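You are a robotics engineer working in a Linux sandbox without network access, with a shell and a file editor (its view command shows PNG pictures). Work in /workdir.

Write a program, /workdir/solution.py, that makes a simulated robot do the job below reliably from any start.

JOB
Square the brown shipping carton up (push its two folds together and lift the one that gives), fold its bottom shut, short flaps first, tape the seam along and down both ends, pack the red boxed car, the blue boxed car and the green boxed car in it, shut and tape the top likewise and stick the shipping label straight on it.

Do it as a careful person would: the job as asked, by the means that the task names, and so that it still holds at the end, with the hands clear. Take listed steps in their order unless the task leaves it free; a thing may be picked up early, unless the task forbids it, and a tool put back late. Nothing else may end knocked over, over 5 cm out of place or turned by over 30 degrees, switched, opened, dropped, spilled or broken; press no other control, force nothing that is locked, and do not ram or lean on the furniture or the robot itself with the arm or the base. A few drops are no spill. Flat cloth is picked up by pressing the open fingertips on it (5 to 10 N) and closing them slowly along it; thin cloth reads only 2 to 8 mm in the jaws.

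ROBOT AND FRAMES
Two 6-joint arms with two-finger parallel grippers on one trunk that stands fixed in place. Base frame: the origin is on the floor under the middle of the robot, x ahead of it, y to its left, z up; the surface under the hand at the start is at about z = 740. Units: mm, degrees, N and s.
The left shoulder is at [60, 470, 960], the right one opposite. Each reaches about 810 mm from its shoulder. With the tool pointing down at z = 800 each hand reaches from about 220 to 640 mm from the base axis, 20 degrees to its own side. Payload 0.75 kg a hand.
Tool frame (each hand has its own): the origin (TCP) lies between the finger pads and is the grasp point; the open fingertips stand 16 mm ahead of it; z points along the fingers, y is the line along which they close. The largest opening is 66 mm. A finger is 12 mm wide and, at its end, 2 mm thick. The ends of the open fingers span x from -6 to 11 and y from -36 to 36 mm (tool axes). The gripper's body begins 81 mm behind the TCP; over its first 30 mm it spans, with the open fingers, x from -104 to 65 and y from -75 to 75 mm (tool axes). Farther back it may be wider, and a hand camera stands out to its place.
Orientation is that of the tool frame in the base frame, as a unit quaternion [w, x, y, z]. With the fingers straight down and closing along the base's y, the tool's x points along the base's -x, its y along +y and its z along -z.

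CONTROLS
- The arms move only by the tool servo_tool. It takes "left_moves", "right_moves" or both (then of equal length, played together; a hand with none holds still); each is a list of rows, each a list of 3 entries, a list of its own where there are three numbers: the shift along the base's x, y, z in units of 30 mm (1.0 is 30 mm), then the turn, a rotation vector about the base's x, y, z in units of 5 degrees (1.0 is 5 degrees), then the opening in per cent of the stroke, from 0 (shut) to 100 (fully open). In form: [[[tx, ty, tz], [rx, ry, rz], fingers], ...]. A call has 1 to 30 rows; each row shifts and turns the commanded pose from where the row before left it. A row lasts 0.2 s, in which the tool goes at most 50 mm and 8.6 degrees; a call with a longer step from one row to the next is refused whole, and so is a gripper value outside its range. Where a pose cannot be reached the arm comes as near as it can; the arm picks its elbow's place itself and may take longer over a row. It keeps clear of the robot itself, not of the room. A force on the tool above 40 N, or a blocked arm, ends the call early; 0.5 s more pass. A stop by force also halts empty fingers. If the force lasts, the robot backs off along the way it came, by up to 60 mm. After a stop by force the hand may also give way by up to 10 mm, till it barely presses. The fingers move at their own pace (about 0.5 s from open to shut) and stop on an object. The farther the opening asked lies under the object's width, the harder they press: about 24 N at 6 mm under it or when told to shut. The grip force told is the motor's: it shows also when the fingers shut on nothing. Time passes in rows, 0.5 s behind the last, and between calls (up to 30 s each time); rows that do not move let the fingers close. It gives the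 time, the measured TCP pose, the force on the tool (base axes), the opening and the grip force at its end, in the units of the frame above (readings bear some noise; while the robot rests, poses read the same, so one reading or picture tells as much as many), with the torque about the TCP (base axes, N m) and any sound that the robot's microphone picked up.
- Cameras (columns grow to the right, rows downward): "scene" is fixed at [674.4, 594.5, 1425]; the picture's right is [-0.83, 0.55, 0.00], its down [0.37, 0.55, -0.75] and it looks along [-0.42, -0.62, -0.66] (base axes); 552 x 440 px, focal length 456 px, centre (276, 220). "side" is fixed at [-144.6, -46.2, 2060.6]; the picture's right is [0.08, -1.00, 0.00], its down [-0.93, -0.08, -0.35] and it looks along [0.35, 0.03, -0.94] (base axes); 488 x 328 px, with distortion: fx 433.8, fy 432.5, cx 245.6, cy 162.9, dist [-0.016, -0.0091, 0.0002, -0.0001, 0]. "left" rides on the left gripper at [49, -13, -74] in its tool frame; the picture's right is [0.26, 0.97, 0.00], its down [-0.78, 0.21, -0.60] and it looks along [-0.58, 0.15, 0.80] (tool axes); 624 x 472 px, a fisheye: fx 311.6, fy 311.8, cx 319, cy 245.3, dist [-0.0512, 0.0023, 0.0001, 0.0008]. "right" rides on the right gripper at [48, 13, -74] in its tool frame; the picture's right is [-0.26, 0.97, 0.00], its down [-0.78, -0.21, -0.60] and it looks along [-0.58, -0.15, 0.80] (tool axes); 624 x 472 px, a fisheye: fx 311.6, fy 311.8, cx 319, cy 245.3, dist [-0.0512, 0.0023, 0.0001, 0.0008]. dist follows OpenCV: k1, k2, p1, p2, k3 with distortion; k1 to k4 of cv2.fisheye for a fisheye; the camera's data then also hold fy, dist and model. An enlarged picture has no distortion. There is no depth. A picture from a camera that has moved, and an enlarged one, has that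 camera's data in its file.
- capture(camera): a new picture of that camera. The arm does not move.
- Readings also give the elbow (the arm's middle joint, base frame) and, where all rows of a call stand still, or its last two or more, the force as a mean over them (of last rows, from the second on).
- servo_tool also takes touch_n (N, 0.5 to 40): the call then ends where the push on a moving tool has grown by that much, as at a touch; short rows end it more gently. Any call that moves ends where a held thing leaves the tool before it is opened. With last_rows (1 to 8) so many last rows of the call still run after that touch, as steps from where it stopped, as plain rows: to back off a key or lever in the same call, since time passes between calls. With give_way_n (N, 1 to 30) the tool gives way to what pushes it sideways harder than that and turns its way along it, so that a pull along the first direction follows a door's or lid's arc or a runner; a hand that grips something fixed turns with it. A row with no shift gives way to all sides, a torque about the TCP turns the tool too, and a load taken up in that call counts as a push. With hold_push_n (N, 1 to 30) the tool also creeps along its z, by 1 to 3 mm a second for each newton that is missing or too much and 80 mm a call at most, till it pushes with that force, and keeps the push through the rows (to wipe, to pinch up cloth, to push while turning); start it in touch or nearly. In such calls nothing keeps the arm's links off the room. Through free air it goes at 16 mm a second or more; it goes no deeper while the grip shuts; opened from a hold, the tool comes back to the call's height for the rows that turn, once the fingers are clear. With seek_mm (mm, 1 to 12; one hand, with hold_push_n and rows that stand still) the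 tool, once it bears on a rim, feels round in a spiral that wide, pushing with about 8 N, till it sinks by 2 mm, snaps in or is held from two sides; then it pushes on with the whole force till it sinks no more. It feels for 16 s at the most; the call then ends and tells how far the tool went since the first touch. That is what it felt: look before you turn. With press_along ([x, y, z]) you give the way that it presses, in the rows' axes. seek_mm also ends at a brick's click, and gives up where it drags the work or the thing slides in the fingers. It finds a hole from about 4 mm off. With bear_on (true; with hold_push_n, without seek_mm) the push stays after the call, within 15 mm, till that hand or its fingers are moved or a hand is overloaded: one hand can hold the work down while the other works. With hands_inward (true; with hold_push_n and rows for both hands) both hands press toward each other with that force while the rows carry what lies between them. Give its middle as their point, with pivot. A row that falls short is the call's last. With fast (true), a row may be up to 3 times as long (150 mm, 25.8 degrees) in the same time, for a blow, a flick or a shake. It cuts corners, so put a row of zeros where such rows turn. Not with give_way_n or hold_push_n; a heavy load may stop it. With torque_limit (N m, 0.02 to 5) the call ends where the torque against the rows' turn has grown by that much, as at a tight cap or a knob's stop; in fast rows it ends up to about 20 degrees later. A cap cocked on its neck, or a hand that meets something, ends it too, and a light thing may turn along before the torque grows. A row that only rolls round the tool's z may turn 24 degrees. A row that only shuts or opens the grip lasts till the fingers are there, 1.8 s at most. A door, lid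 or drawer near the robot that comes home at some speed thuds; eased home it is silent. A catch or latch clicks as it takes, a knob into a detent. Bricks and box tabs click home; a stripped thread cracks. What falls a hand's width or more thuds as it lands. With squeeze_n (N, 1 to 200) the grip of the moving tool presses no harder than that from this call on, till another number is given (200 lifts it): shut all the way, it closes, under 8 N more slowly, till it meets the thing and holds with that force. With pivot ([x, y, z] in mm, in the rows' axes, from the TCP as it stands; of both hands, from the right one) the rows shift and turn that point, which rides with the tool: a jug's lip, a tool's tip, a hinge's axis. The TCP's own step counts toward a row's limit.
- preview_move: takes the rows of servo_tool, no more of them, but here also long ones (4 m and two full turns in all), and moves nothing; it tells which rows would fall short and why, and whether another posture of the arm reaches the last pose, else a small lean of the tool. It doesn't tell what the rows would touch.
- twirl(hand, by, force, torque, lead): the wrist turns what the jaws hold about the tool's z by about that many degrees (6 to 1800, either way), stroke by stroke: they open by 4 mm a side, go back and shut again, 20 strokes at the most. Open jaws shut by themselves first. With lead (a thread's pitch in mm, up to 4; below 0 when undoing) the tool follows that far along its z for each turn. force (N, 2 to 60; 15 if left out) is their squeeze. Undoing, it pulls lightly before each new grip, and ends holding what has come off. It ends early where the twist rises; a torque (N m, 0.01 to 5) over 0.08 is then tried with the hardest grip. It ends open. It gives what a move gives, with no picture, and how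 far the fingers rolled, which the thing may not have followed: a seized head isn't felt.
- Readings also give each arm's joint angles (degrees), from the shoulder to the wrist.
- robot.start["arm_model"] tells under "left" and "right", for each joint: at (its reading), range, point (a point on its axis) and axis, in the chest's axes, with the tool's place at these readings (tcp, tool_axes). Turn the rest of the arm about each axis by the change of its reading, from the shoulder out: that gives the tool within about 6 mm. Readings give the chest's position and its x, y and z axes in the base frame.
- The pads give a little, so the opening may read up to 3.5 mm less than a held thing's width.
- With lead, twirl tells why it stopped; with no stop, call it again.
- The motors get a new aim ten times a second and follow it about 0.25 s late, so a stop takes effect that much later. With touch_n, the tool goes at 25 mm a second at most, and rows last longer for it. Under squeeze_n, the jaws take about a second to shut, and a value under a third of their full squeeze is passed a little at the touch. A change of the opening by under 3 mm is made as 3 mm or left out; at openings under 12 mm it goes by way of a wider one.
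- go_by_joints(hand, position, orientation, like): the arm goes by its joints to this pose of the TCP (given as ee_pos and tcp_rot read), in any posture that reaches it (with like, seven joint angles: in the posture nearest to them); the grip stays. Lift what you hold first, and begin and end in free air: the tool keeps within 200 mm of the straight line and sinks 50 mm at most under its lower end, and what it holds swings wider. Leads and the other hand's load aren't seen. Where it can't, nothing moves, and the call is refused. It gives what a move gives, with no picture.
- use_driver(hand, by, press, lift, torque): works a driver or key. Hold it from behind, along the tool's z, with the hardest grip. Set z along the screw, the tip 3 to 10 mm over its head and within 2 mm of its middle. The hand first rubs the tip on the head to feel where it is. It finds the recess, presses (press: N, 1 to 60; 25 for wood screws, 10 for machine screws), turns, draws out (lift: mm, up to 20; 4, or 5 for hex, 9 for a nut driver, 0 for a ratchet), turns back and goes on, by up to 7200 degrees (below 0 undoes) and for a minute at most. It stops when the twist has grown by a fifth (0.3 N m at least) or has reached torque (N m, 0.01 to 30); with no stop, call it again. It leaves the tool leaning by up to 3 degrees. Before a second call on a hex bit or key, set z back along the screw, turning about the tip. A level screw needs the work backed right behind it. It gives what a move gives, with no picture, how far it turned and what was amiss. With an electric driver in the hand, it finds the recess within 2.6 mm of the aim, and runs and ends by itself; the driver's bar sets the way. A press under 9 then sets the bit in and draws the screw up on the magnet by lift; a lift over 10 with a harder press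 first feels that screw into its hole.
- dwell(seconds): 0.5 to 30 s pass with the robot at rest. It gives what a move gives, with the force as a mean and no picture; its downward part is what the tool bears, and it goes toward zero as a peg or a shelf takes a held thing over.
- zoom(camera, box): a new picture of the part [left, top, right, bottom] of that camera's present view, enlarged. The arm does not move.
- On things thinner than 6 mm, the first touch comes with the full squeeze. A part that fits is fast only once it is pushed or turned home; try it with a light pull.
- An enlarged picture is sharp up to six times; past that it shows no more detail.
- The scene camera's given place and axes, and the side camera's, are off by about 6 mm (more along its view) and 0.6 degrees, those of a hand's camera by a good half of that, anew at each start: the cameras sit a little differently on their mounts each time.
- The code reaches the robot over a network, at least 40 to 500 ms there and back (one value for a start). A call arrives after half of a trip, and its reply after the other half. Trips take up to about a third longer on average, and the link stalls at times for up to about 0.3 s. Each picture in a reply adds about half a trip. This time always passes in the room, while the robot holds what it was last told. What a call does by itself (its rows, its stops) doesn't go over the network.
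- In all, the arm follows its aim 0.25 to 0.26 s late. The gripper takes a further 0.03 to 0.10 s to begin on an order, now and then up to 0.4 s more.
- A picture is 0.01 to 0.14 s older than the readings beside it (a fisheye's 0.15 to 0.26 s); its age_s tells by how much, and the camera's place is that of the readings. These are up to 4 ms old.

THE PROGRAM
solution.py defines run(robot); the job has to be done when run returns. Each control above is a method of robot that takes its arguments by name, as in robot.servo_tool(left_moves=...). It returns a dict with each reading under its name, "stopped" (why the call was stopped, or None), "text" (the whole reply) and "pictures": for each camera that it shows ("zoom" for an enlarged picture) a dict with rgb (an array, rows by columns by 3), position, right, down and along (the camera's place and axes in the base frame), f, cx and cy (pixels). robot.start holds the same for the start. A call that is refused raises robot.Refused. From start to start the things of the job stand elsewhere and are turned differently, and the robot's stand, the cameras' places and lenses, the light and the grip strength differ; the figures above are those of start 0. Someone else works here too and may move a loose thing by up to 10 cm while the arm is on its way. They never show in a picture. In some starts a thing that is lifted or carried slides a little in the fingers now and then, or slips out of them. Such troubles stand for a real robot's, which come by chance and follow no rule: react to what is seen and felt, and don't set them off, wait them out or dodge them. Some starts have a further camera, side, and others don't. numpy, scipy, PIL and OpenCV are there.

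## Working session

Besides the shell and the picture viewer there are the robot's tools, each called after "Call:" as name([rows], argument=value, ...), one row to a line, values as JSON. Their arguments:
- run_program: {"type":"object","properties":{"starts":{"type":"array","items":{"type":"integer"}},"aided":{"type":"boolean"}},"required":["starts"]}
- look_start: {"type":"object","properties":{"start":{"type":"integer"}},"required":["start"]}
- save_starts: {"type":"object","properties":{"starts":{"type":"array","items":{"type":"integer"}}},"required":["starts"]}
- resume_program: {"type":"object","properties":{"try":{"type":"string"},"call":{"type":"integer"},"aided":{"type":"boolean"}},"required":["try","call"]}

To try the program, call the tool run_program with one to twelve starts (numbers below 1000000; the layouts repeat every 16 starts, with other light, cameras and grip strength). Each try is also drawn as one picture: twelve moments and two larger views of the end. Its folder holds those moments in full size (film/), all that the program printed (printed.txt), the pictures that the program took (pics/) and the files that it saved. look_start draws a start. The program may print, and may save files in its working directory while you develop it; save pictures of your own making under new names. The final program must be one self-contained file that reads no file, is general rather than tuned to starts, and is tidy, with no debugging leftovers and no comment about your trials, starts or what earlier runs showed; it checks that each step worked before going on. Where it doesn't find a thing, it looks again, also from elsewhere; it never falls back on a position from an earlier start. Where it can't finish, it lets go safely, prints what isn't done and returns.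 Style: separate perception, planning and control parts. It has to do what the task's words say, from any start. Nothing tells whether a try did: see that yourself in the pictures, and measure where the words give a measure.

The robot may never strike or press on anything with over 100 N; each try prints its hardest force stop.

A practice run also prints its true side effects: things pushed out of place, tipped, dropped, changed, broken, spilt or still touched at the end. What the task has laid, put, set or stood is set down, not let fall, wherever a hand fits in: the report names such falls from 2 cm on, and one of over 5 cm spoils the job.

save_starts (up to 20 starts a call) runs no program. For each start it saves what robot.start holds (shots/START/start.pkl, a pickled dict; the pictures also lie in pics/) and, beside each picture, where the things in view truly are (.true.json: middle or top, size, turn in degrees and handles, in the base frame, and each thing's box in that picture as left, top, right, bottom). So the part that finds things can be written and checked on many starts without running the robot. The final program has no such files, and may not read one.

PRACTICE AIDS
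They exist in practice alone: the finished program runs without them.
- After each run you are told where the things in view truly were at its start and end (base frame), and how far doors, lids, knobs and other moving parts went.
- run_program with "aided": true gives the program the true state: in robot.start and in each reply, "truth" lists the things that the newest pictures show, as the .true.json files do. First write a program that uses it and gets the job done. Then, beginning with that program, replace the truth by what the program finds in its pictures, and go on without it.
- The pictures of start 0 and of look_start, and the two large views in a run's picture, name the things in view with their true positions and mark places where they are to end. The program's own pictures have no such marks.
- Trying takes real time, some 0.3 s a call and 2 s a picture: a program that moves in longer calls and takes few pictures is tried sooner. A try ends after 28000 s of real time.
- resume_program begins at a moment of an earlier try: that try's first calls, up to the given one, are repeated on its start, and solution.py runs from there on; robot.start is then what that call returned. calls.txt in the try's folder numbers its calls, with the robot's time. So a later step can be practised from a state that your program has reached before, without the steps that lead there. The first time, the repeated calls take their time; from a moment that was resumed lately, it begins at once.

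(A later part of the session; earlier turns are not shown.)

```bash
cd /workdir && sed -n 1,176p src/p_job.py
```

```text
# ---------------------------------------------------------------- the job

BOTH_HANDS = {"left": 50, "right": 50}
# Two fingertips on one side and one on the other all bear, however the hands are aligned.
THREE_POINTS = {"left": 42, "right": 12}
DRAGGING_HANDS = {"left": 14, "right": 14}
PULLING_HAND = {"left": 24}
HOOKING = 56
LONG_FLAP_HANDS = {"right": 0, "left": 50}
FOLDING_STATIONS = stations((380, 405, 355, 430), (10, -25, 40, -60), (-108, -96, -120), RIM_ON_FLAPS)
RAISING_STATIONS = stations((380, 355, 405, 330), (10, -25, 45, -60), (-92, -80, -104), RIM_ON_FLAPS)
TURNING_STATIONS = stations((385, 365, 405), (-15, -45, 15), (-8, -20, 6), 0)
PACKING_STATIONS = (stations((405, 430, 380), (10, 40, -20), (-115, -125), RIM_ON_BOTTOM)
                    + stations((370, 340, 400), (10, 40, -20), (10, 0), RIM_ON_BOTTOM))
TAPING_STATIONS = stations((350, 335, 365, 380), (-55, -35, -70, -15, 5), (-30, -34, -26, -21), RIM_ON_FLAPS)


def needed(choice, failure="it is out of reach"):
    """The option that was chosen; it is trouble if none would do."""
    option, _ = choice
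    if option is None:
        raise Trouble(failure)
    return option


class Job:
    def __init__(self, robot):
        self.rig = Rig(robot)
        self.watch = Watch(self.rig)
        self.grips = {}
        self.carried = {}
        self.held = None
        self.gun_home = self.gun_stand = self.gun_left_at = None
        self.drags, self.fold_lift, self.springback = 0, 0.5, SPRINGBACK

    def stages(self):
        return [("finding the things", self.watch.survey),
                ("making room", self.make_room),
                ("squaring the carton up", self.square_up),
                ("folding the bottom's short flaps", self.fold_short_flaps),
                ("folding the bottom's long flaps", self.fold_long_flaps),
                ("taping the bottom", self.tape),
                ("turning the carton over", self.turn_over),
                *[(f"packing the {name}", partial(self.pack, name)) for name in CARS],
                ("folding the top's short flaps", self.fold_short_flaps),
                ("folding the top's long flaps", self.fold_long_flaps),
                ("taping the top", self.tape),
                ("sticking the label on", self.stick_label),
                ("putting the gun back", self.return_gun)]

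    # ------------------------------------------------------------ what the stages share

    def attempt(self, act, tries=3):
        """Act, and after trouble get clear and act again."""
        for left in reversed(range(tries)):
            try:
                return act()
            except Trouble:
                if not left:
                    raise
                self.get_clear()

    def achieve(self, act, done, failure):
        """Work on the carton and look at it, till it is as wanted."""
        for _ in range(3):
            try:
                act()
            except Trouble as trouble:
                failure = str(trouble)
                self.get_clear()
            self.watch.see_carton()
            if done(self.watch.carton):
                return
        raise Trouble(failure)

    def get_clear(self):
        """Open the empty hands, note what has been lost, and draw back."""
        for side, arm in self.rig.arms.items():
            if len(arm.burden) and arm.opening < arm.grip + 2:
                arm.hold()
            if not len(arm.burden) and arm.grip < max(10, arm.opening - 2):
                self.rig.grip(side, arm.opening + 25)
        self.rig.back_off(*SIDES)
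        for side, arm in 2 * list(self.rig.arms.items()):
            if self.rig.room(side).gaps(arm.posture).min() < 0:
                self.rig.back_off(side)

    def carton_room(self, carton, *rims):
        return self.rig.clearance([carton_box(carton._replace(rim=rim)) for rim in rims], ("carton",))

    def best_drag(self, start, goal, spots):
        return choose([((spot, lean), abs(lean - 20) / 5) for spot in spots for lean in (20, 10, 32, 45)],
                      lambda way: self.rig.ease(dragging_steps(start, goal, *way), DRAGGING_HANDS, ("carton", "table")))

    def dragging(self, start, goal, spots):
        return dragging_steps(start, goal, *needed(self.best_drag(start, goal, spots)))

    def at_carton(self, plan, grips, nose=TIP_MIDDLE):
        """Bring the hands to the start of the steps that plan gives, and see that the carton is still there."""
        rig, watch = self.rig, self.watch
        for side in grips:
            if not len(rig.arms[side].burden):
                rig.arms[side].nose = nose
        for _ in range(3):
            steps = plan(watch.carton)
            rig.begin(steps, grips, ("carton", "table"))
            views = [rig.look(side) for side in grips if not len(rig.arms[side].burden)]
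            if watch.carton_stayed(views or watch.look_from("right", watch.carton.rim.p, 360, 45, toward=-90)):
                return steps
            if not watch.carton_moved():
                break
        steps = plan(watch.carton)
        rig.begin(steps, grips, ("carton", "table"))
        return steps

    def best_grip(self, name, place, grips, opening):
        side = THINGS[name].side
        return choose(grips, lambda grip: self.rig.ease(
            taking_steps(side, place, grip), {side: opening}, (name, "table")))

    def reach_for(self, name, grips, opening):
        """Put the fingers round a thing, by the best of the grips."""
        rig, watch, side = self.rig, self.watch, THINGS[name].side
        rig.arms[side].hold()
        before = None
        for _ in range(4):
            place = watch.places[name]
            grip = needed(self.best_grip(name, place, grips, opening), f"the {name} is out of reach")
            rig.begin(taking_steps(side, place, grip), {side: opening}, (name, "table"))
            if watch.stayed(name) or before and within(place, before, 5, 3):
                steps = taking_steps(side, watch.places[name], grip)
                rig.perform(steps[:1])
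                rig.settle(side, within=1)
                rig.perform(steps[1:2], lag=12)
                rig.settle(side)
                self.grips[name] = grip
                return
            before = place
            watch.find(name)
        raise Trouble(f"the {name} does not stay put")

    def lift(self, name):
        self.watch.forget(name)
        self.carried[THINGS[name].side] = name
        self.rig.perform(taking_steps(THINGS[name].side, self.watch.places[name], self.grips[name])[2:])

    def set_down(self, name, place, opening):
        """Lower a held thing onto the table; where the robot's body bars the way, a little farther out."""
        rig, side = self.rig, THINGS[name].side
        arm = rig.arms[side]
        rig.begin(setting_steps(side, place, self.grips[name]), {side: arm.grip}, ("table",), pace=0.7)
        arm.nose = TIP_MIDDLE
        for place in (place.shifted(outward, 0, 0) for outward in (0, 8, 16)):
            steps = setting_steps(side, place, self.grips[name])
            rig.perform([steps[1]._replace(pushes={side: -3 * EZ})], lag=80)
            if arm.lag()[2] > -10:
                break
        else:
            raise Trouble(f"the {name} does not come down on the table")
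        arm.hold()
        rig.move(grips={side: opening}, pushes={side: np.zeros(3)}, rest=2)
        self.watch.note(name, place)
        rig.perform(steps[:1])

    def let_go(self):
        """Put back what the hands hold, and take them clear."""
        self.get_clear()
        for side, name in self.carried.items():
            if len(self.rig.arms[side].burden):
                self.set_down(name, self.watch.places[name], GUN_OPENING if name == "gun" else STROKE)
        self.rig.park(*SIDES)

    # ------------------------------------------------------------ squaring
```

```bash
cd /workdir && sed -n 586,801p src/p_job.py
```

```text
        self.achieve(spread, lambda carton: max(carton.flaps[1::2]) < -8, "its flaps do not spread")
        rig.park("right")

    # ------------------------------------------------------------ packing

    def pack(self, name):
        for _ in range(5):
            try:
                self.pack_car(name)
            except Trouble:
                self.let_go()
            if self.watch.in_carton(name):
                return
        raise Trouble("it does not get into the carton")

    def take_car(self, name, grips):
        """Pick a car up; returns its frame in the tool's, and its size as it lies."""
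        rig, arm = self.rig, self.rig.left
        self.reach_for(name, grips, STROKE)
        if not 38 < rig.grip("left", 34) < 62:
            raise Trouble(f"the {name} is not between the fingers")
        held = self.grips[name].level.inv()
        arm.hold(Box(held, CAR).balls(), (0.06, held.p))
        self.lift(name)
        size = CAR if arm.opening > 46 else CAR[[0, 2, 1]]
        return held @ Pose((0, 0, (size[2] - CAR[2]) / 2)), size

    def shift_car(self, name):
        """Move a car to where the hand can take it as it must for packing."""
        rig, here = self.rig, self.watch.places[name]

        def rate(place):
            yield rig.clearance([Box(place, CAR)], ()) - 12
            yield from rig.ease(setting_steps("left", place, self.grips[name]), {"left": STROKE}, ("table",))
            yield self.best_grip(name, place, PACKING_GRIPS, STROKE)[1]

        self.take_car(name, SHIFTING_GRIPS)
        places = stations(range(300, 580, 45), range(190, 430, 45), yaw_of(here.x) + np.arange(-90, 91, 30),
                          CAR[2] / 2, here)
        self.set_down(name, choose([(place, cost / 3) for place, cost in places], rate)[0] or here, STROKE)

    def best_pull(self, name):
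        """The place, and the hand's lean and slant, for dragging a car to where the fingers get round it."""
        rig, here = self.rig, self.watch.places[name]

        def rate(way):
            yield 8 + rig.clearance([Box(frame, CAR) for frame in between(here, way[0], 4)[1:]], (name,))
            yield from rig.ease(pulling_steps(here, *way), PULLING_HAND, (name,))
            yield self.best_grip(name, way[0], SHIFTING_GRIPS, STROKE)[1]

        ways = [((here.shifted(mm * heading(bearing)), *pull), mm / 25 + cost)
                for mm in (60, 100, 140) for bearing in range(0, 360, 30) for pull, cost in PULLS]
        return choose(ways, rate, 12)

    def pull_car(self, name, goal, lean, slant):
        rig, watch = self.rig, self.watch
        rig.left.nose = lower_edge(lean)
        rig.begin(pulling_steps(watch.places[name], goal, lean, slant), PULLING_HAND, (name,))
        if watch.stayed(name):
            rig.perform(pulling_steps(watch.places[name], goal, lean, slant), lag=40)
            watch.note(name, goal)

    def bring_car(self, name):
        """Bring a car that is awkward to take to a better place, by lifting or by dragging, whichever has more room."""
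        lifting = self.best_grip(name, self.watch.places[name], SHIFTING_GRIPS, STROKE)[1]
        way, pulling = self.best_pull(name) if lifting < 4 else (None, lifting)
        if pulling > lifting:
            self.pull_car(name, *way)
        else:
            self.shift_car(name)

    def pack_car(self, name):
        rig, watch, number = self.rig, self.watch, list(CARS).index(name)

        def rate(rim):
            for later in range(number, 3):
                steps = packing_steps(watch.carton._replace(rim=rim), CAR, later, PACKING_GRIPS[0][0].level.inv())
                yield from rig.ease(steps, {"left": STROKE}, ("carton", "table"))

        self.station_carton(PACKING_STATIONS, rate)
        rig.park("right")
        for _ in range(3):
            if self.best_grip(name, watch.find(name), PACKING_GRIPS, STROKE)[1] >= 3:
                break
            self.bring_car(name)
        self.stow_car(name, number, *self.take_car(name, PACKING_GRIPS))

    def stow_car(self, name, number, held, size):
        rig, watch, arm = self.rig, self.watch, self.rig.left
        inward = held @ Pose(R=rot_z(0 if held.x[0] > 0 else 180))

        def check_hold(mm, degrees):
            shape = car_shape(CARS[name], size)
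            seen = watch.in_hand("left", shape, inward, inward.local(vec(0, 0, 6)), (4, 1.5, 3, 0, 12, 0),
                                 [close_up(rig.look("left"), shape, arm.pose @ inward)])
            if seen is None or not within(seen, inward, mm, degrees):
                raise Trouble(f"the {name} slips in the fingers")

        check_hold(15, 12)
        steps = self.at_carton(lambda carton: packing_steps(carton, size, number, inward), {"left": arm.grip})
        try:
            rig.perform(steps[1:2])
            rig.settle("left")
            check_hold(30, 18)
            rig.perform(steps[2:], lag=20)
        except Trouble:
            rig.move(steps[0].hands, speed=60)
            raise
        arm.hold()
        rig.grip("left", STROKE if number < 2 else arm.opening + 7)
        rig.perform(one_hand("left", [arm.aim.advanced(-25), steps[0].hands["left"]], speed=90))

    # ------------------------------------------------------------ the label

    def best_labelling(self, rim):
        """The hand's slant and the side of its camera with which the label is best taken and laid."""
        def rate(way):
            laying = laying_steps(label_seat(rim), label_hand(0, *way).inv())
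            yield from self.rig.ease(laying + leaving_steps(label_seat(rim), laying[-1].hands["right"]), {"right": 14})
            yield self.best_grip("feeder", self.watch.places["feeder"], label_grips(*way), 22)[1]

        return choose([((slant, camera), abs(slant) / 8) for slant in range(-12, 43, 6) for camera in (1, -1)], rate)

    def place_shut_carton(self):
        """Drag the carton to where it can be labelled and is clear of the gun's place, unless it stands so."""
        rig, watch = self.rig, self.watch

        def rate(rim):
            here = watch.carton.rim
            if rim is not here:
                yield 8 + self.carton_room(watch.carton, *between(here, rim, 4)[1:])
            if self.gun_stand:
                yield self.best_home(watch.carton._replace(rim=rim))[1]
            yield from rig.ease(dabbing_steps(rim, DABS[0]) + dabbing_steps(rim, DABS[-1]), {"left": 44})
            yield self.best_labelling(rim)[1]
            if rim is not here:
                yield self.best_drag(here, rim, TOP_SPOTS)[1]

        def drag(goal):
            steps = self.at_carton(lambda carton: self.dragging(carton.rim.advanced(2), goal.advanced(2), TOP_SPOTS),
                                   DRAGGING_HANDS, BACK_EDGE)
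            watch.expect(watch.carton._replace(rim=goal))
            rig.perform(steps, lag=40)

        for _ in range(3):
            places = stations((360, 330, 400), (60, 20, 100, 140), (-55, -40, -70), RIM_ON_BOTTOM)
            goal, _ = choose([(rim, cost + 12) for rim, cost in places] + [(watch.carton.rim, 0)], rate)
            if goal in (None, watch.carton.rim):
                return
            self.achieve(partial(drag, goal), lambda carton: True, "it does not slide")

    def stick_label(self):
        rig, watch = self.rig, self.watch
        self.place_shut_carton()
        held = self.attempt(self.take_label)
        rim = watch.carton.rim
        seat = label_seat(rim)
        laying = laying_steps(seat, held)
        rig.perform(laying[:2])
        rig.settle("right", within=1)
        rig.perform(laying[2:])
        rig.right.hold()

        rig.begin(one_hand("left", [on_label(rim, DABS[0], 50), on_label(rim, DABS[-1], 0)]), {"left": 44})
        rig.perform(dabbing_steps(rim, DABS[0])[:-1])
        rig.grip("right", 14)
        rig.perform(leaving_steps(seat, laying[-1].hands["right"]))
        rig.park("right")
        rig.perform(dabbing_steps(rim, DABS[0])[-1:] + sum((dabbing_steps(rim, along) for along in DABS[1:]), []))
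        rig.back_off("left")
        straight = watch.label_lies(seat)
        rig.park("left")
        if not straight:
            raise Trouble("it is not seen to lie straight")

    def take_label(self):
        """Bring the label from the feeder to above its seat; returns its frame in the tool's."""
        rig, watch = self.rig, self.watch
        way = needed(self.best_labelling(watch.carton.rim))
        held = label_hand(0, *way).inv()
        if not len(rig.right.burden):
            rig.park("left")
            watch.find("feeder")
            self.reach_for("feeder", label_grips(*way), 22)
            rig.grip("right", 0)
            rig.perform([taking_steps("right", watch.places["feeder"], self.grips["feeder"])[2]._replace(speed=40)])
            rig.right.hold(placed(held, LABEL_BALLS))
        for _ in range(3):
            seat = label_seat(watch.carton.rim)
            rig.begin(laying_steps(seat, held), {"right": 0}, pace=0.6)
            views = watch.look_from("left", seat.at(0, 0, 30), 270, 65)
            seen = watch.in_hand("right", LABEL, drooping(held), LABEL_PINCH, (3, 3, 0, 6, 0, 3), views)
            if watch.carton_stayed(views) or not watch.carton_moved():
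                break
        if seen is None:
            rig.right.hold()
            raise Trouble("it is not between the fingers")
        slip = held.inv() @ seen
        twist = yaw_of(slip.x)
        return held @ Pose(slip.at(LABEL_PINCH), rot_z(twist * ramp(abs(twist), 3, 9))) @ Pose(-LABEL_PINCH)


def run(robot):
    job = Job(robot)
    stages = job.stages()
    for number, (name, stage) in enumerate(stages):
        try:
            stage()
        except Exception as trouble:
            print(f"Gave up {name}: {trouble}. Not done: " + "; ".join(name for name, _ in stages[number:]))
            try:
                job.let_go()
            except Exception as further:
                print(f"The hands are not clear: {further}")
            return
    print("The carton is packed, taped and labelled.")
```

```bash
cd /workdir && cat src/k_ctrl.py
```

```text
# ---------------------------------------------------------------- control

ROW_SECONDS = 0.2
STROKE = 66.0
STRETCHED = 54.0
NOTHING = np.zeros((0, 4))


class Trouble(Exception):
    """A step did not come off."""


class Arm:
    """One arm: where it truly is (pose), where it is meant to be (aim) and what it was told (sent).

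    Its joints sag under gravity and stick within a dead band, so orders lead the aim by both."""

    SAG = vec(0.13, 0.143, 0.167, 0.58, 0.58, 0.58)
    GIVE = vec(0.68, 0.2, 0.19, 1.15, 0.45, 1.5)
    STICK = vec(0.14, 0.28, 0.26, 0.15, 0.15, 0.15)
    STICK_UNDER_LOAD = vec(0, 0.06, 0.03, 0.1, 0.1, 0.1)

    def __init__(self, side):
        self.side = side
        self.errors = ArmErrors(side)
        self.sent = None
        self.adrift = True
        self.grip = STROKE
        self.hold()

    def read(self, reply):
        key = self.side + "_"
        self.reading = Pose(reply[key + "ee_pos"], from_quat(reply[key + "tcp_rot"]))
        self.joints = np.array(reply[key + "joint angles"], float)[[0, 1, 3, 4, 5, 6]]
        self.opening = float(reply[key + "opening"])
        if self.sent is None:
            self.give_in()

    @property
    def pose(self):
        return self.errors.tool(self.joints) @ arm_chain(self.side, self.joints)[2].inv() @ self.reading

    @property
    def tip(self):
        return self.pose.at(self.nose)

    def lag(self):
        """From where the nose is to where it is meant to be."""
        return self.aim.at(self.nose) - self.tip

    def hand(self, opening=None):
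        """Balls that make up the hand and what it holds."""
        opening = max(self.grip, self.opening) if opening is None else opening
        return np.concatenate([hand_balls(self.side, opening), self.burden])

    def hold(self, balls=NOTHING, load=None, nose=TIP_MIDDLE):
        """Note what the hand holds: its balls, its mass and middle, and the point that does the pushing."""
        self.burden, self.load, self.nose = balls, load, nose

    def balls(self):
        return arm_balls(self.side, self.posture, self.errors, self.hand())

    def loads(self, joints, push):
        """The torques on the joints: from the arm's own weight, and from what it carries and pushes."""
        borne = -levers(self.side, joints, self.nose) @ push
        if self.load:
            borne += levers(self.side, joints, self.load[1])[:, 2] * -9.81 * self.load[0]
        return own_weight(self.side, joints), borne

    def holding(self, joints):
        """The pose to ask for, so that the arm hangs in a posture in free air."""
        own, borne = self.loads(joints, np.zeros(3))
        return arm_chain(self.side, joints - self.SAG * own - self.GIVE * borne)[2]

    def give_in(self):
        """Take the present place as the aim, as the robot does after a stop; its order is then only roughly known."""
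        self.aim, self.posture, self.adrift = self.pose, self.joints, True
        self.sent = self.reading.toward(self.holding(self.joints), 0.6)
        self.lean, self.trim, self.push = np.zeros(6), np.zeros(6), np.zeros(3)

    def recalibrate(self, errors):
        self.errors, self.aim = errors, errors.tool(self.posture)

    def order(self, aim, push):
        """Take on a new aim and a force to push with there; returns the pose to ask for."""
        joints = self.errors.joints(aim, self.posture)
        if joints is None:
            raise Trouble(f"the {self.side} arm cannot reach {aim.p.round()}")
        own, borne = self.loads(joints, push)
        bracing = self.GIVE * (levers(self.side, joints, self.nose) @ (push - self.push))
        self.lean = np.clip(self.lean + (joints - self.posture + bracing) / 0.1, -1, 1)
        self.trim = self.trim * np.exp(-np.abs(joints - self.posture).max() / 25)
        self.aim, self.posture, self.push = aim, joints, push
        stick = self.STICK + self.STICK_UNDER_LOAD * np.abs(own + borne)
        return arm_chain(self.side, joints + self.lean * stick - self.SAG * own - self.GIVE * borne + self.trim)[2]

    def row(self, aim, push):
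        """The row of servo_tool that heads for an aim."""
        order = self.order(aim, push)
        shift, spun = order.p - self.sent.p, to_rotvec(order.R @ self.sent.R.T)
        shift *= min(1.0, 49.0 / max(np.linalg.norm(shift), 1e-9))
        spun *= min(1.0, 8.5 / max(np.linalg.norm(spun), 1e-9))
        self.sent = moved_camera(self.sent, np.append(shift, spun))
        return [np.round(shift / 30, 6).tolist(), np.round(spun / 5, 6).tolist(), self.grip / STROKE * 100]

    def correct(self):
        """Lead each joint further toward its aim by what it now falls short."""
        miss = np.clip(self.posture - self.errors.joints(self.pose, self.posture), -2, 2)
        astray = np.abs(miss) > 0.08
        self.trim = self.trim + np.where(astray & (self.lean * np.sign(miss) > 0.5), miss, 0)
        self.lean = np.where(astray, np.sign(miss), self.lean)


class Rig:
    """The robot's controls, in terms of true poses."""

    def __init__(self, robot):
        self.robot = robot
        self.arms = {side: Arm(side) for side in SIDES}
        self.left, self.right = self.arms["left"], self.arms["right"]
        self.table_tints = {}
        self.things = {}
        self.sounds = ""
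        self.note(robot.start)

    def note(self, reply):
        self.sounds += "".join(line for line in reply.get("text", "").splitlines() if line.startswith("heard"))
        for arm in self.arms.values():
            arm.read(reply)
        return reply

    def steps(self, paths, speed, spin):
        """One aim per row for each hand, through its waypoints, the hands keeping step."""
        aims = {side: [self.arms[side].aim] for side in paths}
        for leg in range(max(len(path) for path in paths.values())):
            ends = {side: path[min(leg, len(path) - 1)] for side, path in paths.items()}
            gaps = [aims[side][-1].gap(end) for side, end in ends.items()]
            count = max(1, int(np.ceil(max(max(mm / speed, deg / spin) for mm, deg in gaps) / ROW_SECONDS)))
            for side, end in ends.items():
                start = aims[side][-1]
                aims[side] += [start.toward(end, (k + 1) / count) for k in range(count)]
        return {side: poses[1:] for side, poses in aims.items()}

    def move(self, paths=None, grips=None, pushes=None, speed=180.0, spin=35.0, rest=0, **options):
        """Straight moves through waypoints, openings in mm, pushes in N; returns why they were stopped, or None."""
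        paths = {side: [path] if isinstance(path, Pose) else list(path) for side, path in (paths or {}).items()}
        for side, grip in (grips or {}).items():
            self.arms[side].grip = float(np.clip(grip, 0, STROKE))
            paths.setdefault(side, [self.arms[side].aim])
        for side in pushes or {}:
            paths.setdefault(side, [self.arms[side].aim] * 3)
        return self.play(self.steps(paths, speed, spin), rest, pushes, **options)

    def play(self, aims, rest=0, pushes=None, **options):
        """Send one row for each aim; each hand's push changes evenly on the way."""
        plans = {}
        for side, poses in aims.items():
            now = self.arms[side].push
            plan = list(zip(poses, np.linspace(now, (pushes or {}).get(side, now), len(poses) + 1)[1:]))
            plans[side] = plan + plan[-1:] * rest
        for first in range(0, len(next(iter(plans.values()))), 30):
            rows = {side + "_moves": [self.arms[side].row(aim, push) for aim, push in plan[first:first + 30]]
                    for side, plan in plans.items()}
            stopped = self.note(self.robot.servo_tool(**rows, **options))["stopped"]
            if stopped:
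                for side in aims:
                    self.arms[side].give_in()
                return stopped
        return None

    def false_alarm(self, stopped, arms):
        """Open fingers hold nothing that could leave them, and near full stretch friction reads as a great force."""
        if "left the tool" in stopped:
            return all(arm.grip > 10 and not len(arm.burden) for arm in arms)
        return "force" in stopped and any(arm.side in stopped and arm.joints[2] < STRETCHED for arm in arms)

    def perform(self, steps, lag=30.0):
        """Run steps one by one; a stop, or a hand that stays far behind its aim, is trouble."""
        for step in steps:
            for _ in range(3):
                stopped = self.move(step.hands, pushes=step.pushes, speed=step.speed, spin=22, rest=1)
                if not (stopped and self.false_alarm(stopped, [self.arms[side] for side in step.hands])):
                    break
            if stopped:
                raise Trouble(stopped)
            if any(np.linalg.norm(self.arms[side].lag()) > lag for side in step.hands):
                raise Trouble("a hand strayed from its way")

    def grip(self, side, opening):
        """Work the fingers; returns the opening that they come to."""
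        self.move(grips={side: opening}, rest=3)
        return self.arms[side].opening

    def dwell(self, seconds):
        self.note(self.robot.dwell(seconds=seconds))

    def settle(self, *sides, within=1.5):
        """Trim out what is left between aim and place, in free air."""
        for _ in range(3):
            astray = [arm for arm in map(self.arms.get, sides) if max(arm.aim.gap(arm.pose)) > within]
            if not astray:
                return
            for arm in astray:
                arm.correct()
            self.play({arm.side: [arm.aim] for arm in astray}, rest=1)

    def back_off(self, *sides, by=45.0):
        """End all pushing and draw hands back, against their fingers' direction and a little upward."""
        self.move({side: self.arms[side].pose for side in sides}, pushes={side: np.zeros(3) for side in sides}, rest=1)
        ways = {side: [arm.aim.shifted(by * way) for way in (0.4 * EZ - arm.aim.z, 0.7 * EZ - 0.4 * arm.aim.z, EZ)
                       if self.room(side).follow([arm.aim.shifted(by * way)], arm.posture)]
                for side, arm in self.arms.items() if side in sides}
        if any(ways.values()):
            self.move({side: way[0] for side, way in ways.items() if way}, speed=70, rest=1)

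    def room(self, side, without=(), hand=None, alone=False):
        """What an arm has to keep clear of, leaving out the things whose names begin as given."""
        arm, other = self.arms[side], self.arms[SIDES[side == "left"]]
        boxes = {name: box for name, box in {**FIXTURES, **self.things}.items() if not name.startswith(tuple(without))}
        return Room(side, arm.errors, arm.hand() if hand is None else hand, boxes, None if alone else other.balls())

    def best_posture(self, side, poses, without=(), hand=None):
        return self.room(side, without, hand, alone=True).best_posture(poses, self.arms[side].posture)

    def ease(self, steps, grips, without=("carton",)):
        """The room (mm) that each hand, empty and so far open, has on these steps."""
        for side, grip in grips.items():
            yield self.best_posture(side, track(steps, side), without, hand_balls(side, grip))[1]

    def clearance(self, boxes, without):
        """The least distance from these blocks to other things."""
        return self.room("left", ("table", *without)).block_gaps(np.concatenate([box.balls(26) for box in boxes])).min()

    def begin(self, steps, grips, without=("carton",), pace=1.0):
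        """Bring each hand to the start of the steps, in the posture from which it follows them best."""
        postures = {side: self.best_posture(side, track(steps, side), without, self.arms[side].hand(grip))[0]
                    for side, grip in grips.items()}
        if any(posture is None for posture in postures.values()):
            raise Trouble("it is out of reach")
        for number, side in enumerate(grips):
            if number == 0:
                self.make_way(side, postures[side])
            self.go(side, postures[side], grips[side], pace)
        self.settle(*grips)

    def make_way(self, side, posture):
        """Park the other arm if it is idle and stands where this one is to go."""
        other = self.arms[SIDES[side == "left"]]
        if not other.push.any() and not len(other.burden) and self.room(side).gaps(posture)[-1] < 45:
            self.park(other.side)

    def park(self, *sides):
        for side in sides:
            self.go(side, rest_joints(side))

    def go(self, side, posture, grip=None, pace=1.0):
        """Take an arm round all known things to a posture."""
        arm = self.arms[side]
        if np.abs(posture - arm.posture).max() < 0.05 and grip in (None, arm.grip):
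            return
        route = self.room(side, hand=arm.hand(max(grip or 0, arm.grip, arm.opening))).route(arm.posture, posture)
        if route is None:
            raise Trouble(f"the {side} arm finds no way")
        arm.grip = arm.grip if grip is None else grip
        stopped = self.travel(side, route, pace)
        if not stopped and np.linalg.norm(arm.lag()) > 20:
            stopped = self.swing(side, posture)
        elif not stopped and arm.adrift:
            self.swing(side, posture)
        if stopped:
            raise Trouble(f"the {side} arm was stopped on its way: {stopped}")

    def travel(self, side, route, pace=1.0):
        """Move by the joints through postures; where the wrist is nearly straight, rows won't do."""
        arm, postures = self.arms[side], []
        arm.trim = np.zeros(6)
        route = [arm.posture] + list(np.reshape(route, (-1, 6)))
        for a, b in zip(route, route[1:]):
            probes = [arm.errors.tool(q) for q in np.linspace(a, b, 9)]
            mm, deg = 8 * np.max([p.gap(q) for p, q in zip(probes, probes[1:])], axis=0)
            count = int(max(mm / 215, deg / 38, np.abs(b - a).max() / 46) / pace / ROW_SECONDS) + 1
            postures += list(np.linspace(a, b, count + 1)[1:])
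        while postures:
            bent = [q[4] * np.sign(arm.posture[4]) > WRIST_BENT for q in postures]
            count = bent.index(False) if False in bent else len(bent)
            rows, postures = [arm.errors.tool(q) for q in postures[:count]], postures[count:]
            stopped = rows and self.play({side: rows}, 0 if postures else 2, {side: np.zeros(3)})
            if postures and not stopped:
                beyond = [k for k, q in enumerate(postures) if abs(q[4]) > WRIST_BENT] or [len(postures) - 1]
                for count in beyond[:9:2]:
                    stopped = self.swing(side, postures[count])
                    if stopped != "refused":
                        break
                postures = postures[min(count + 1, len(postures) - 1):] if abs(arm.posture[4]) > WRIST_BENT else []
            if stopped:
                return stopped
        return None

    def swing(self, side, joints):
        """Go to a posture by the joints; after that the robot's order is known exactly."""
        arm = self.arms[side]
        pose = arm.holding(joints)
        try:
            stopped = self.note(self.robot.go_by_joints(
                hand=side, position=pose.p.tolist(), orientation=to_quat(pose.R),
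                like=np.insert(joints, 2, 0.0).tolist()))["stopped"]
        except self.robot.Refused:
            return "refused"
        arm.give_in()
        if not stopped:
            arm.sent, arm.aim, arm.posture, arm.adrift = pose, arm.errors.tool(joints), joints, False
        return stopped

    def view(self, camera, picture):
        """A picture with the camera's true pose, its colour cast and what the robot itself hides of it."""
        view = View(picture)
        view.camera = camera
        if camera in self.arms:
            arm = self.arms[camera]
            view.joints = nearest_joints(camera, arm.reading, arm.joints)
            view.mount = arm.reading.inv() @ view.pose
            view.pose = arm.errors.camera(view)
        view = view.without(np.concatenate([arm_balls(side, arm.joints, arm.errors, hand_balls(side, arm.opening))
                                            for side, arm in self.arms.items()]))
        if camera not in self.table_tints:
            self.table_tints[camera] = table_tint(view)
        view.table_tint = self.table_tints[camera]
        return view

    def look(self, camera):
        return self.view(camera, self.robot.capture(camera=camera)["pictures"][camera])
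```

```bash
cd /workdir && cat src/m_look.py; grep -n -A75 "def car_grips" src/h_plan.py | head -150
```

```text
# ---------------------------------------------------------------- looking: what stands where

Thing = namedtuple("Thing", "shape height yaws side distance boxes")
CARS = {f"{colour} car": colour for colour in ("red", "blue", "green")}
THINGS = {"gun": Thing(GUN, TABLE, range(0, 360, 8), "right", 280, gun_boxes),
          "feeder": Thing(FEEDER, LABEL_HEIGHT, range(-160, -19, 8), "right", 200, feeder_boxes),
          **{name: Thing(car_shape(colour), TABLE + CAR[2] / 2, range(0, 180, 10), "left", 200, car_boxes)
             for name, colour in CARS.items()}}
SURE, FLOOR_PER_CAR = 0.42, 0.28


def within(a, b, mm, degrees):
    return bool(np.all(np.less(a.gap(b), (mm, degrees))))


class Watch:
    """Keeps track of the things on the table by looking at them, and tells the rig what is in its way."""

    def __init__(self, rig):
        self.rig = rig
        self.places = {}
        self.carton = self.former = None
        self.square = False
        start = [rig.view(camera, picture) for camera, picture in rig.robot.start["pictures"].items()]
        self.fixed = [view.camera for view in start if view.camera not in SIDES]
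        self.views = start

    def note(self, name, frame, boxes=None):
        self.places[name] = frame
        self.rig.things.update({f"{name} {part}": box for part, box in (boxes or THINGS[name].boxes)(frame).items()})

    def forget(self, name):
        self.rig.things = {key: box for key, box in self.rig.things.items() if not key.startswith(name)}

    def look_from(self, side, target, distance, elevation=60.0, unlike=(), toward=None):
        """A picture of a target by a hand's camera, from another bearing than the pictures in unlike; [] if none."""
        rig, bearings = self.rig, [yaw_of(view.pose.p - target) for view in unlike]
        posture = view_posture(rig.room(side), rig.arms[side].posture, target, distance, elevation, bearings, toward)
        if posture is None:
            return []
        rig.go(side, posture)
        return [rig.look(side)]

    def overview(self):
        """Pictures of the whole table, by the fixed cameras and by each empty hand from high up."""
        views = []
        for side, arm in self.rig.arms.items():
            if not len(arm.burden):
                for across in (60, 330):
                    views += self.look_from(side, vec(450, -across * SIDE[side], TABLE), 380, 70)
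                self.rig.park(side)
        return views + [self.rig.look(camera) for camera in self.fixed]

    def survey(self):
        """Find the flat carton, calibrate both arms on it, and spot all other things."""
        rig = self.rig
        for side in SIDES:
            rig.swing(side, rest_joints(side))
        for attempt in range(3):
            self.views = (self.overview() if attempt else self.views) + [rig.look(camera) for camera in self.fixed]
            if self.calibrate(spot(self.views, FLAT_CARTON, TABLE, range(-135, -44, 5))):
                break
        else:
            raise Trouble("the flat carton is not found")
        self.views += self.overview()
        self.note("leaflet", find_leaflet(self.views[-6:]).frame, leaflet_boxes)
        for name in THINGS:
            self.note(name, self.spot(name, self.views))

    def spot(self, name, views, near=None):
        """Roughly where a thing is; the gun's handle is as red as a car."""
        thing, gun = THINGS[name], self.places.get("gun")
        taken = [gun.at(x, 0, 0) for x in (-130, -60, 34)] if name == "red car" else []
        return spot(views, thing.shape, thing.height, thing.yaws, near, taken)

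    def calibrate(self, flat):
        """Sight the flat carton from many postures; true if enough of the sightings agree."""
        rig, shots = self.rig, []
        errors = {side: ArmErrors(side) for side in SIDES}
        for side, arm in rig.arms.items():
            known = len(shots)
            for posture in survey_postures(side, flat, 9):
                rig.travel(side, posture)
                view = rig.look(side)
                self.views.append(view)
                sighting = sight_flat_carton(view, flat, 45 if len(shots) < known + 3 else 25)
                if sighting:
                    shots.append((side, view.joints, view.mount, sighting))
                    if len(shots) <= known + 3:
                        flat, errors, _ = calibrate_arms(shots, flat, errors)
                        arm.recalibrate(errors[side])
            rig.travel(side, rest_joints(side))
        if not shots:
            return False
        flat, errors, misfits = calibrate_arms(shots, flat, errors)
        agreeing = [shot[0] for shot, misfit in zip(shots, misfits) if misfit < 6]
        if min(map(agreeing.count, SIDES)) < 6:
            errors = {side: ArmErrors(side) for side in SIDES}
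        for side, arm in rig.arms.items():
            arm.recalibrate(errors[side])
        for view in self.views:
            if view.camera in SIDES:
                view.pose = errors[view.camera].camera(view)
        self.know(lying_tube(flat, FLAT_ANGLE))
        return min(map(agreeing.count, SIDES)) >= 6

    def find(self, name):
        """Look at a thing from close by; where it isn't seen, search for it, from elsewhere too."""
        thing, views = THINGS[name], []
        for attempt in range(6):
            place = self.places[name]
            if attempt == 3:
                views, place = [], self.spot(name, self.overview())
            views += self.look_from(thing.side, place.p, thing.distance * (1 + 0.25 * len(views)), 62, views)
            fit = fit_on_table(views, thing.shape, place)
            if fit.agreement < SURE + 0.1 and views:
                rough = self.spot(name, views, place.p)
                fit = max(fit, fit_on_table(views, thing.shape, rough), key=lambda each: each.agreement)
            if fit.agreement > SURE:
                self.note(name, fit.frame)
                if within(fit.frame, place, 40, 180):
                    return fit.frame
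        raise Trouble(f"the {name} is not found")

    def stayed(self, name):
        """Whether a thing lies about where it did, as the hand that is about to take it sees it."""
        thing, place = THINGS[name], self.places[name]
        fit = fit_on_table([self.rig.look(thing.side)], thing.shape, place, (6, 6, 4))
        if fit.agreement < SURE - 0.1 or not within(fit.frame, place, 8, 6):
            return False
        self.note(name, place.toward(fit.frame, 0.6))
        return True

    def in_hand(self, side, shape, held, pivot, spread, views):
        """A thing's frame in the tool's, as pictures show it; None if they don't."""
        tool = self.rig.arms[side].pose
        fit = fit_held(views, shape, tool @ held, pivot, spread)
        return tool.inv() @ fit.frame if fit.agreement > SURE - 0.1 else None

    def know(self, carton):
        self.former, self.carton = None, carton
        self.rig.things["carton"] = carton_box(carton)

    def expect(self, carton):
        """Note what the carton should be like after a step, and what it is like if the step fails."""
        former = self.carton
        self.know(carton)
        if not within(former.rim, carton.rim, 20, 10) or abs(former.skew - carton.skew) > 15:
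            self.former = former

    def see_carton(self):
        """Look at the carton from two sides, and from more where that leaves doubt."""
        sides, views = [side for side, arm in self.rig.arms.items() if not len(arm.burden)], []
        for _ in range(3):
            for side in (sides * 2)[:2]:
                views += self.look_from(side, self.carton.rim.at(0, 0, -40), 340, 52, views)
            for guess in filter(None, (self.carton, self.former)):
                carton, agreement = (fit_carton if self.square else fit_tube)(views, best_shift(views, guess))
                if carton.skew > 81:
                    carton = sighted_flat(views, carton)
                if carton and agreement > SURE + 0.1:
                    self.know(carton)
                    self.views = views
                    return
        raise Trouble("the carton is not found as expected")

    def carton_moved(self):
        """Look at the carton anew; true if it no longer stands where it did."""
        before = self.carton
        self.see_carton()
        return not within(self.carton.rim, before.rim, 8, 3)

    def carton_stayed(self, views):
        """Whether the carton stands where it did, by pictures from the hands that are about to touch it."""
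        rim, *build = self.carton
        burdens = np.concatenate([placed(arm.pose, arm.burden) for arm in self.rig.arms.values()])
        fit = fit_on_table([view.without(burdens) for view in views], carton_shape(*build), rim)
        return fit.agreement > SURE - 0.1 and within(fit.frame, rim, 14, 6)

    def taped(self):
        """Whether tape shows along the seam and down both ends."""
        for side, (points, outward) in zip(("left", "left", "right"), tape_patches(self.carton.rim)):
            middle = points.mean(0)
            if not facing_views(self.views, middle, outward):
                self.views += self.look_from(side, middle, 250, 45, toward=yaw_of(outward))
            if mean_vote(facing_views(self.views, middle, outward), "tape", points) < -0.1:
                return False
        return True

    def in_carton(self, name):
        """Whether a car's colour shows in the carton or, as glare may pale it, enough of the floor is covered."""
        rim = self.carton.rim
        views = self.look_from("left", rim.at(0, 0, -50), 300, 85)
        floor = rim.at(lattice(range(-95, 96, 5), range(-68, 69, 4), [FLOOR + CAR[2] - rim.p[2]]))
        cars = (1 - mean_vote(views, "card", floor)) / 2 / FLOOR_PER_CAR
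        return bool(views) and (mean_vote(views, CARS[name], floor) > -0.9 or cars > list(CARS).index(name) + 0.5)

    def label_lies(self, seat):
        """Whether the label is seen on its seat, and straight."""
        views = []
        for _ in range(2):
            views += self.look_from("left", seat.p, 250, 70, views)
            fit = fit_on_table(views, LABEL, seat)
            if fit.agreement > SURE - 0.1 and within(fit.frame, seat, 25, 8):
                return True
        return False
423:def car_grips(holds, rolls):
424-    """Grips from either end; a hold is a place along the car and the hand's lean along it."""
425-    grips = []
426-    for end, (along, lean), roll in product((0, 180), holds, rolls):
427-        level = Pose(R=rot_z(end)) @ reaching(vec(along, 0, CAR[2] / 2 - 19), axes_zx(rot_y(lean) @ -EZ, EX))
428-        at = level.turned(EX, roll, about=10 * EZ)
429-        grips.append((Grip(at.advanced(-60), at, level), abs(roll) / 1.5 + abs(lean) / 15))
430-    return grips
431-
432-
433-PACKING_GRIPS = car_grips([(-38, 28)], (0, -12, 12))
434-SHIFTING_GRIPS = car_grips([(0, 0), (10, 25), (-10, -25), (35, 45), (-35, -40)], (0, -18, 18))
435-
436-
437-def lower_edge(lean):
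438-    """The edge of the fingertips that touches first when the hand leans so with its camera toward the shoulder."""
439-    return CAMERA_EDGE if lean > 0 else BACK_EDGE
440-
441-
442-def pulling_steps(start, goal, lean, slant):
443-    """The left hand presses on a car and drags it to a goal.
444-
445-    To a far car it leans away from its shoulder and rises as it comes; to a near one it leans back."""
446-    outward = heading(yaw_of(start.p - shoulder("left")) + slant)
447-    spot = vec(-42 * start.x @ outward * (lean > 0), 0, CAR[2] / 2)
448-    leans = np.linspace(lean, min(lean, max(lean + (goal.p - start.p) @ outward / 4, 10)), 4)
449-    return pressing_along([
450-        {"left": reaching(frame.at(spot), axes_zx(turn(np.cross(outward, EZ), each) @ -EZ, -outward), lower_edge(lean))}
451-        for frame, each in zip(between(start, goal, 4), leans)])
452-
453-
454-PULLS = [((lean, slant), abs(lean) / 15 + abs(slant) / 10)
455-         for lean, slant in [*product((15, 30, 42, 51, 60), (0, 22, -22)), *product((-15, -30), (0, 25, 50))]]
456-
457-
458-def berth(rim, size, number, height):
459-    """Where a car is let go: across the carton, and at its ends rolled so that the hand leans to the middle."""
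460-    along, roll = BERTHS[number]
461-    R = turn(rim.y, -roll) @ rim.R @ rot_z(90)
462-    return Pose(vec(*rim.at(along, 0, 0)[:2], FLOOR + height + np.abs(R[2]) @ size / 2), R)
463-
464-
465-def packing_steps(carton, size, number, held):
466-    """Over the carton, inside it, and down; the last car stops short so that the fingers open above the others."""
467-    rim = facing(carton, heading(45)).rim
468-    return one_hand("left", [berth(rim, size, number, height) @ held.inv() for height in (195, 70, 9 * (number == 2))])
469-
470-
471-# ---------------------------------------------------------------- planning: the label
472-
473-LABEL_BALLS = Box.between(Pose(), (-38, -57, -24), (38, 57, 2)).balls()
474-LABEL_PINCH, LABEL_DROOP, LABEL_ACROSS = vec(0, -43, 0), 14.0, -31.0
475-TOP_SPOTS = [vec(72, -48, 0), vec(82, -20, 0)]
476-DABS = (-30, -48, -12, 4, 20, 35, 49)
477-
478-
479-def label_hand(pitch, slant, camera):
480-    """The hand at the label's free end, dipping by pitch and turned by slant in the plane of its pads."""
481-    plane = turn(EX, -pitch)
482-    return reaching(LABEL_PINCH, axes_zy(plane @ heading(90 - slant), -camera * plane[:, 2]))
483-
484-
485-def label_grips(slant, camera):
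486-    poses = {pitch: label_hand(pitch, slant, camera) for pitch in (33, 27, 37, 41, 46)}
487-    return [(Grip(pose.shifted(0, -32, 0), pose, pose), abs(pitch - 33) / 4) for pitch, pose in poses.items()]
488-
489-
490-def drooping(label):
491-    return label @ Pose(LABEL_PINCH, turn(EX, -LABEL_DROOP)) @ Pose(-LABEL_PINCH)
492-
493-
494-def label_seat(rim):
495-    """Where the label goes: lengthwise on one long flap, between the seam and the edge."""
496-    return rim @ Pose((0, LABEL_ACROSS, 2.2), rot_z(90))
497-
498-
```

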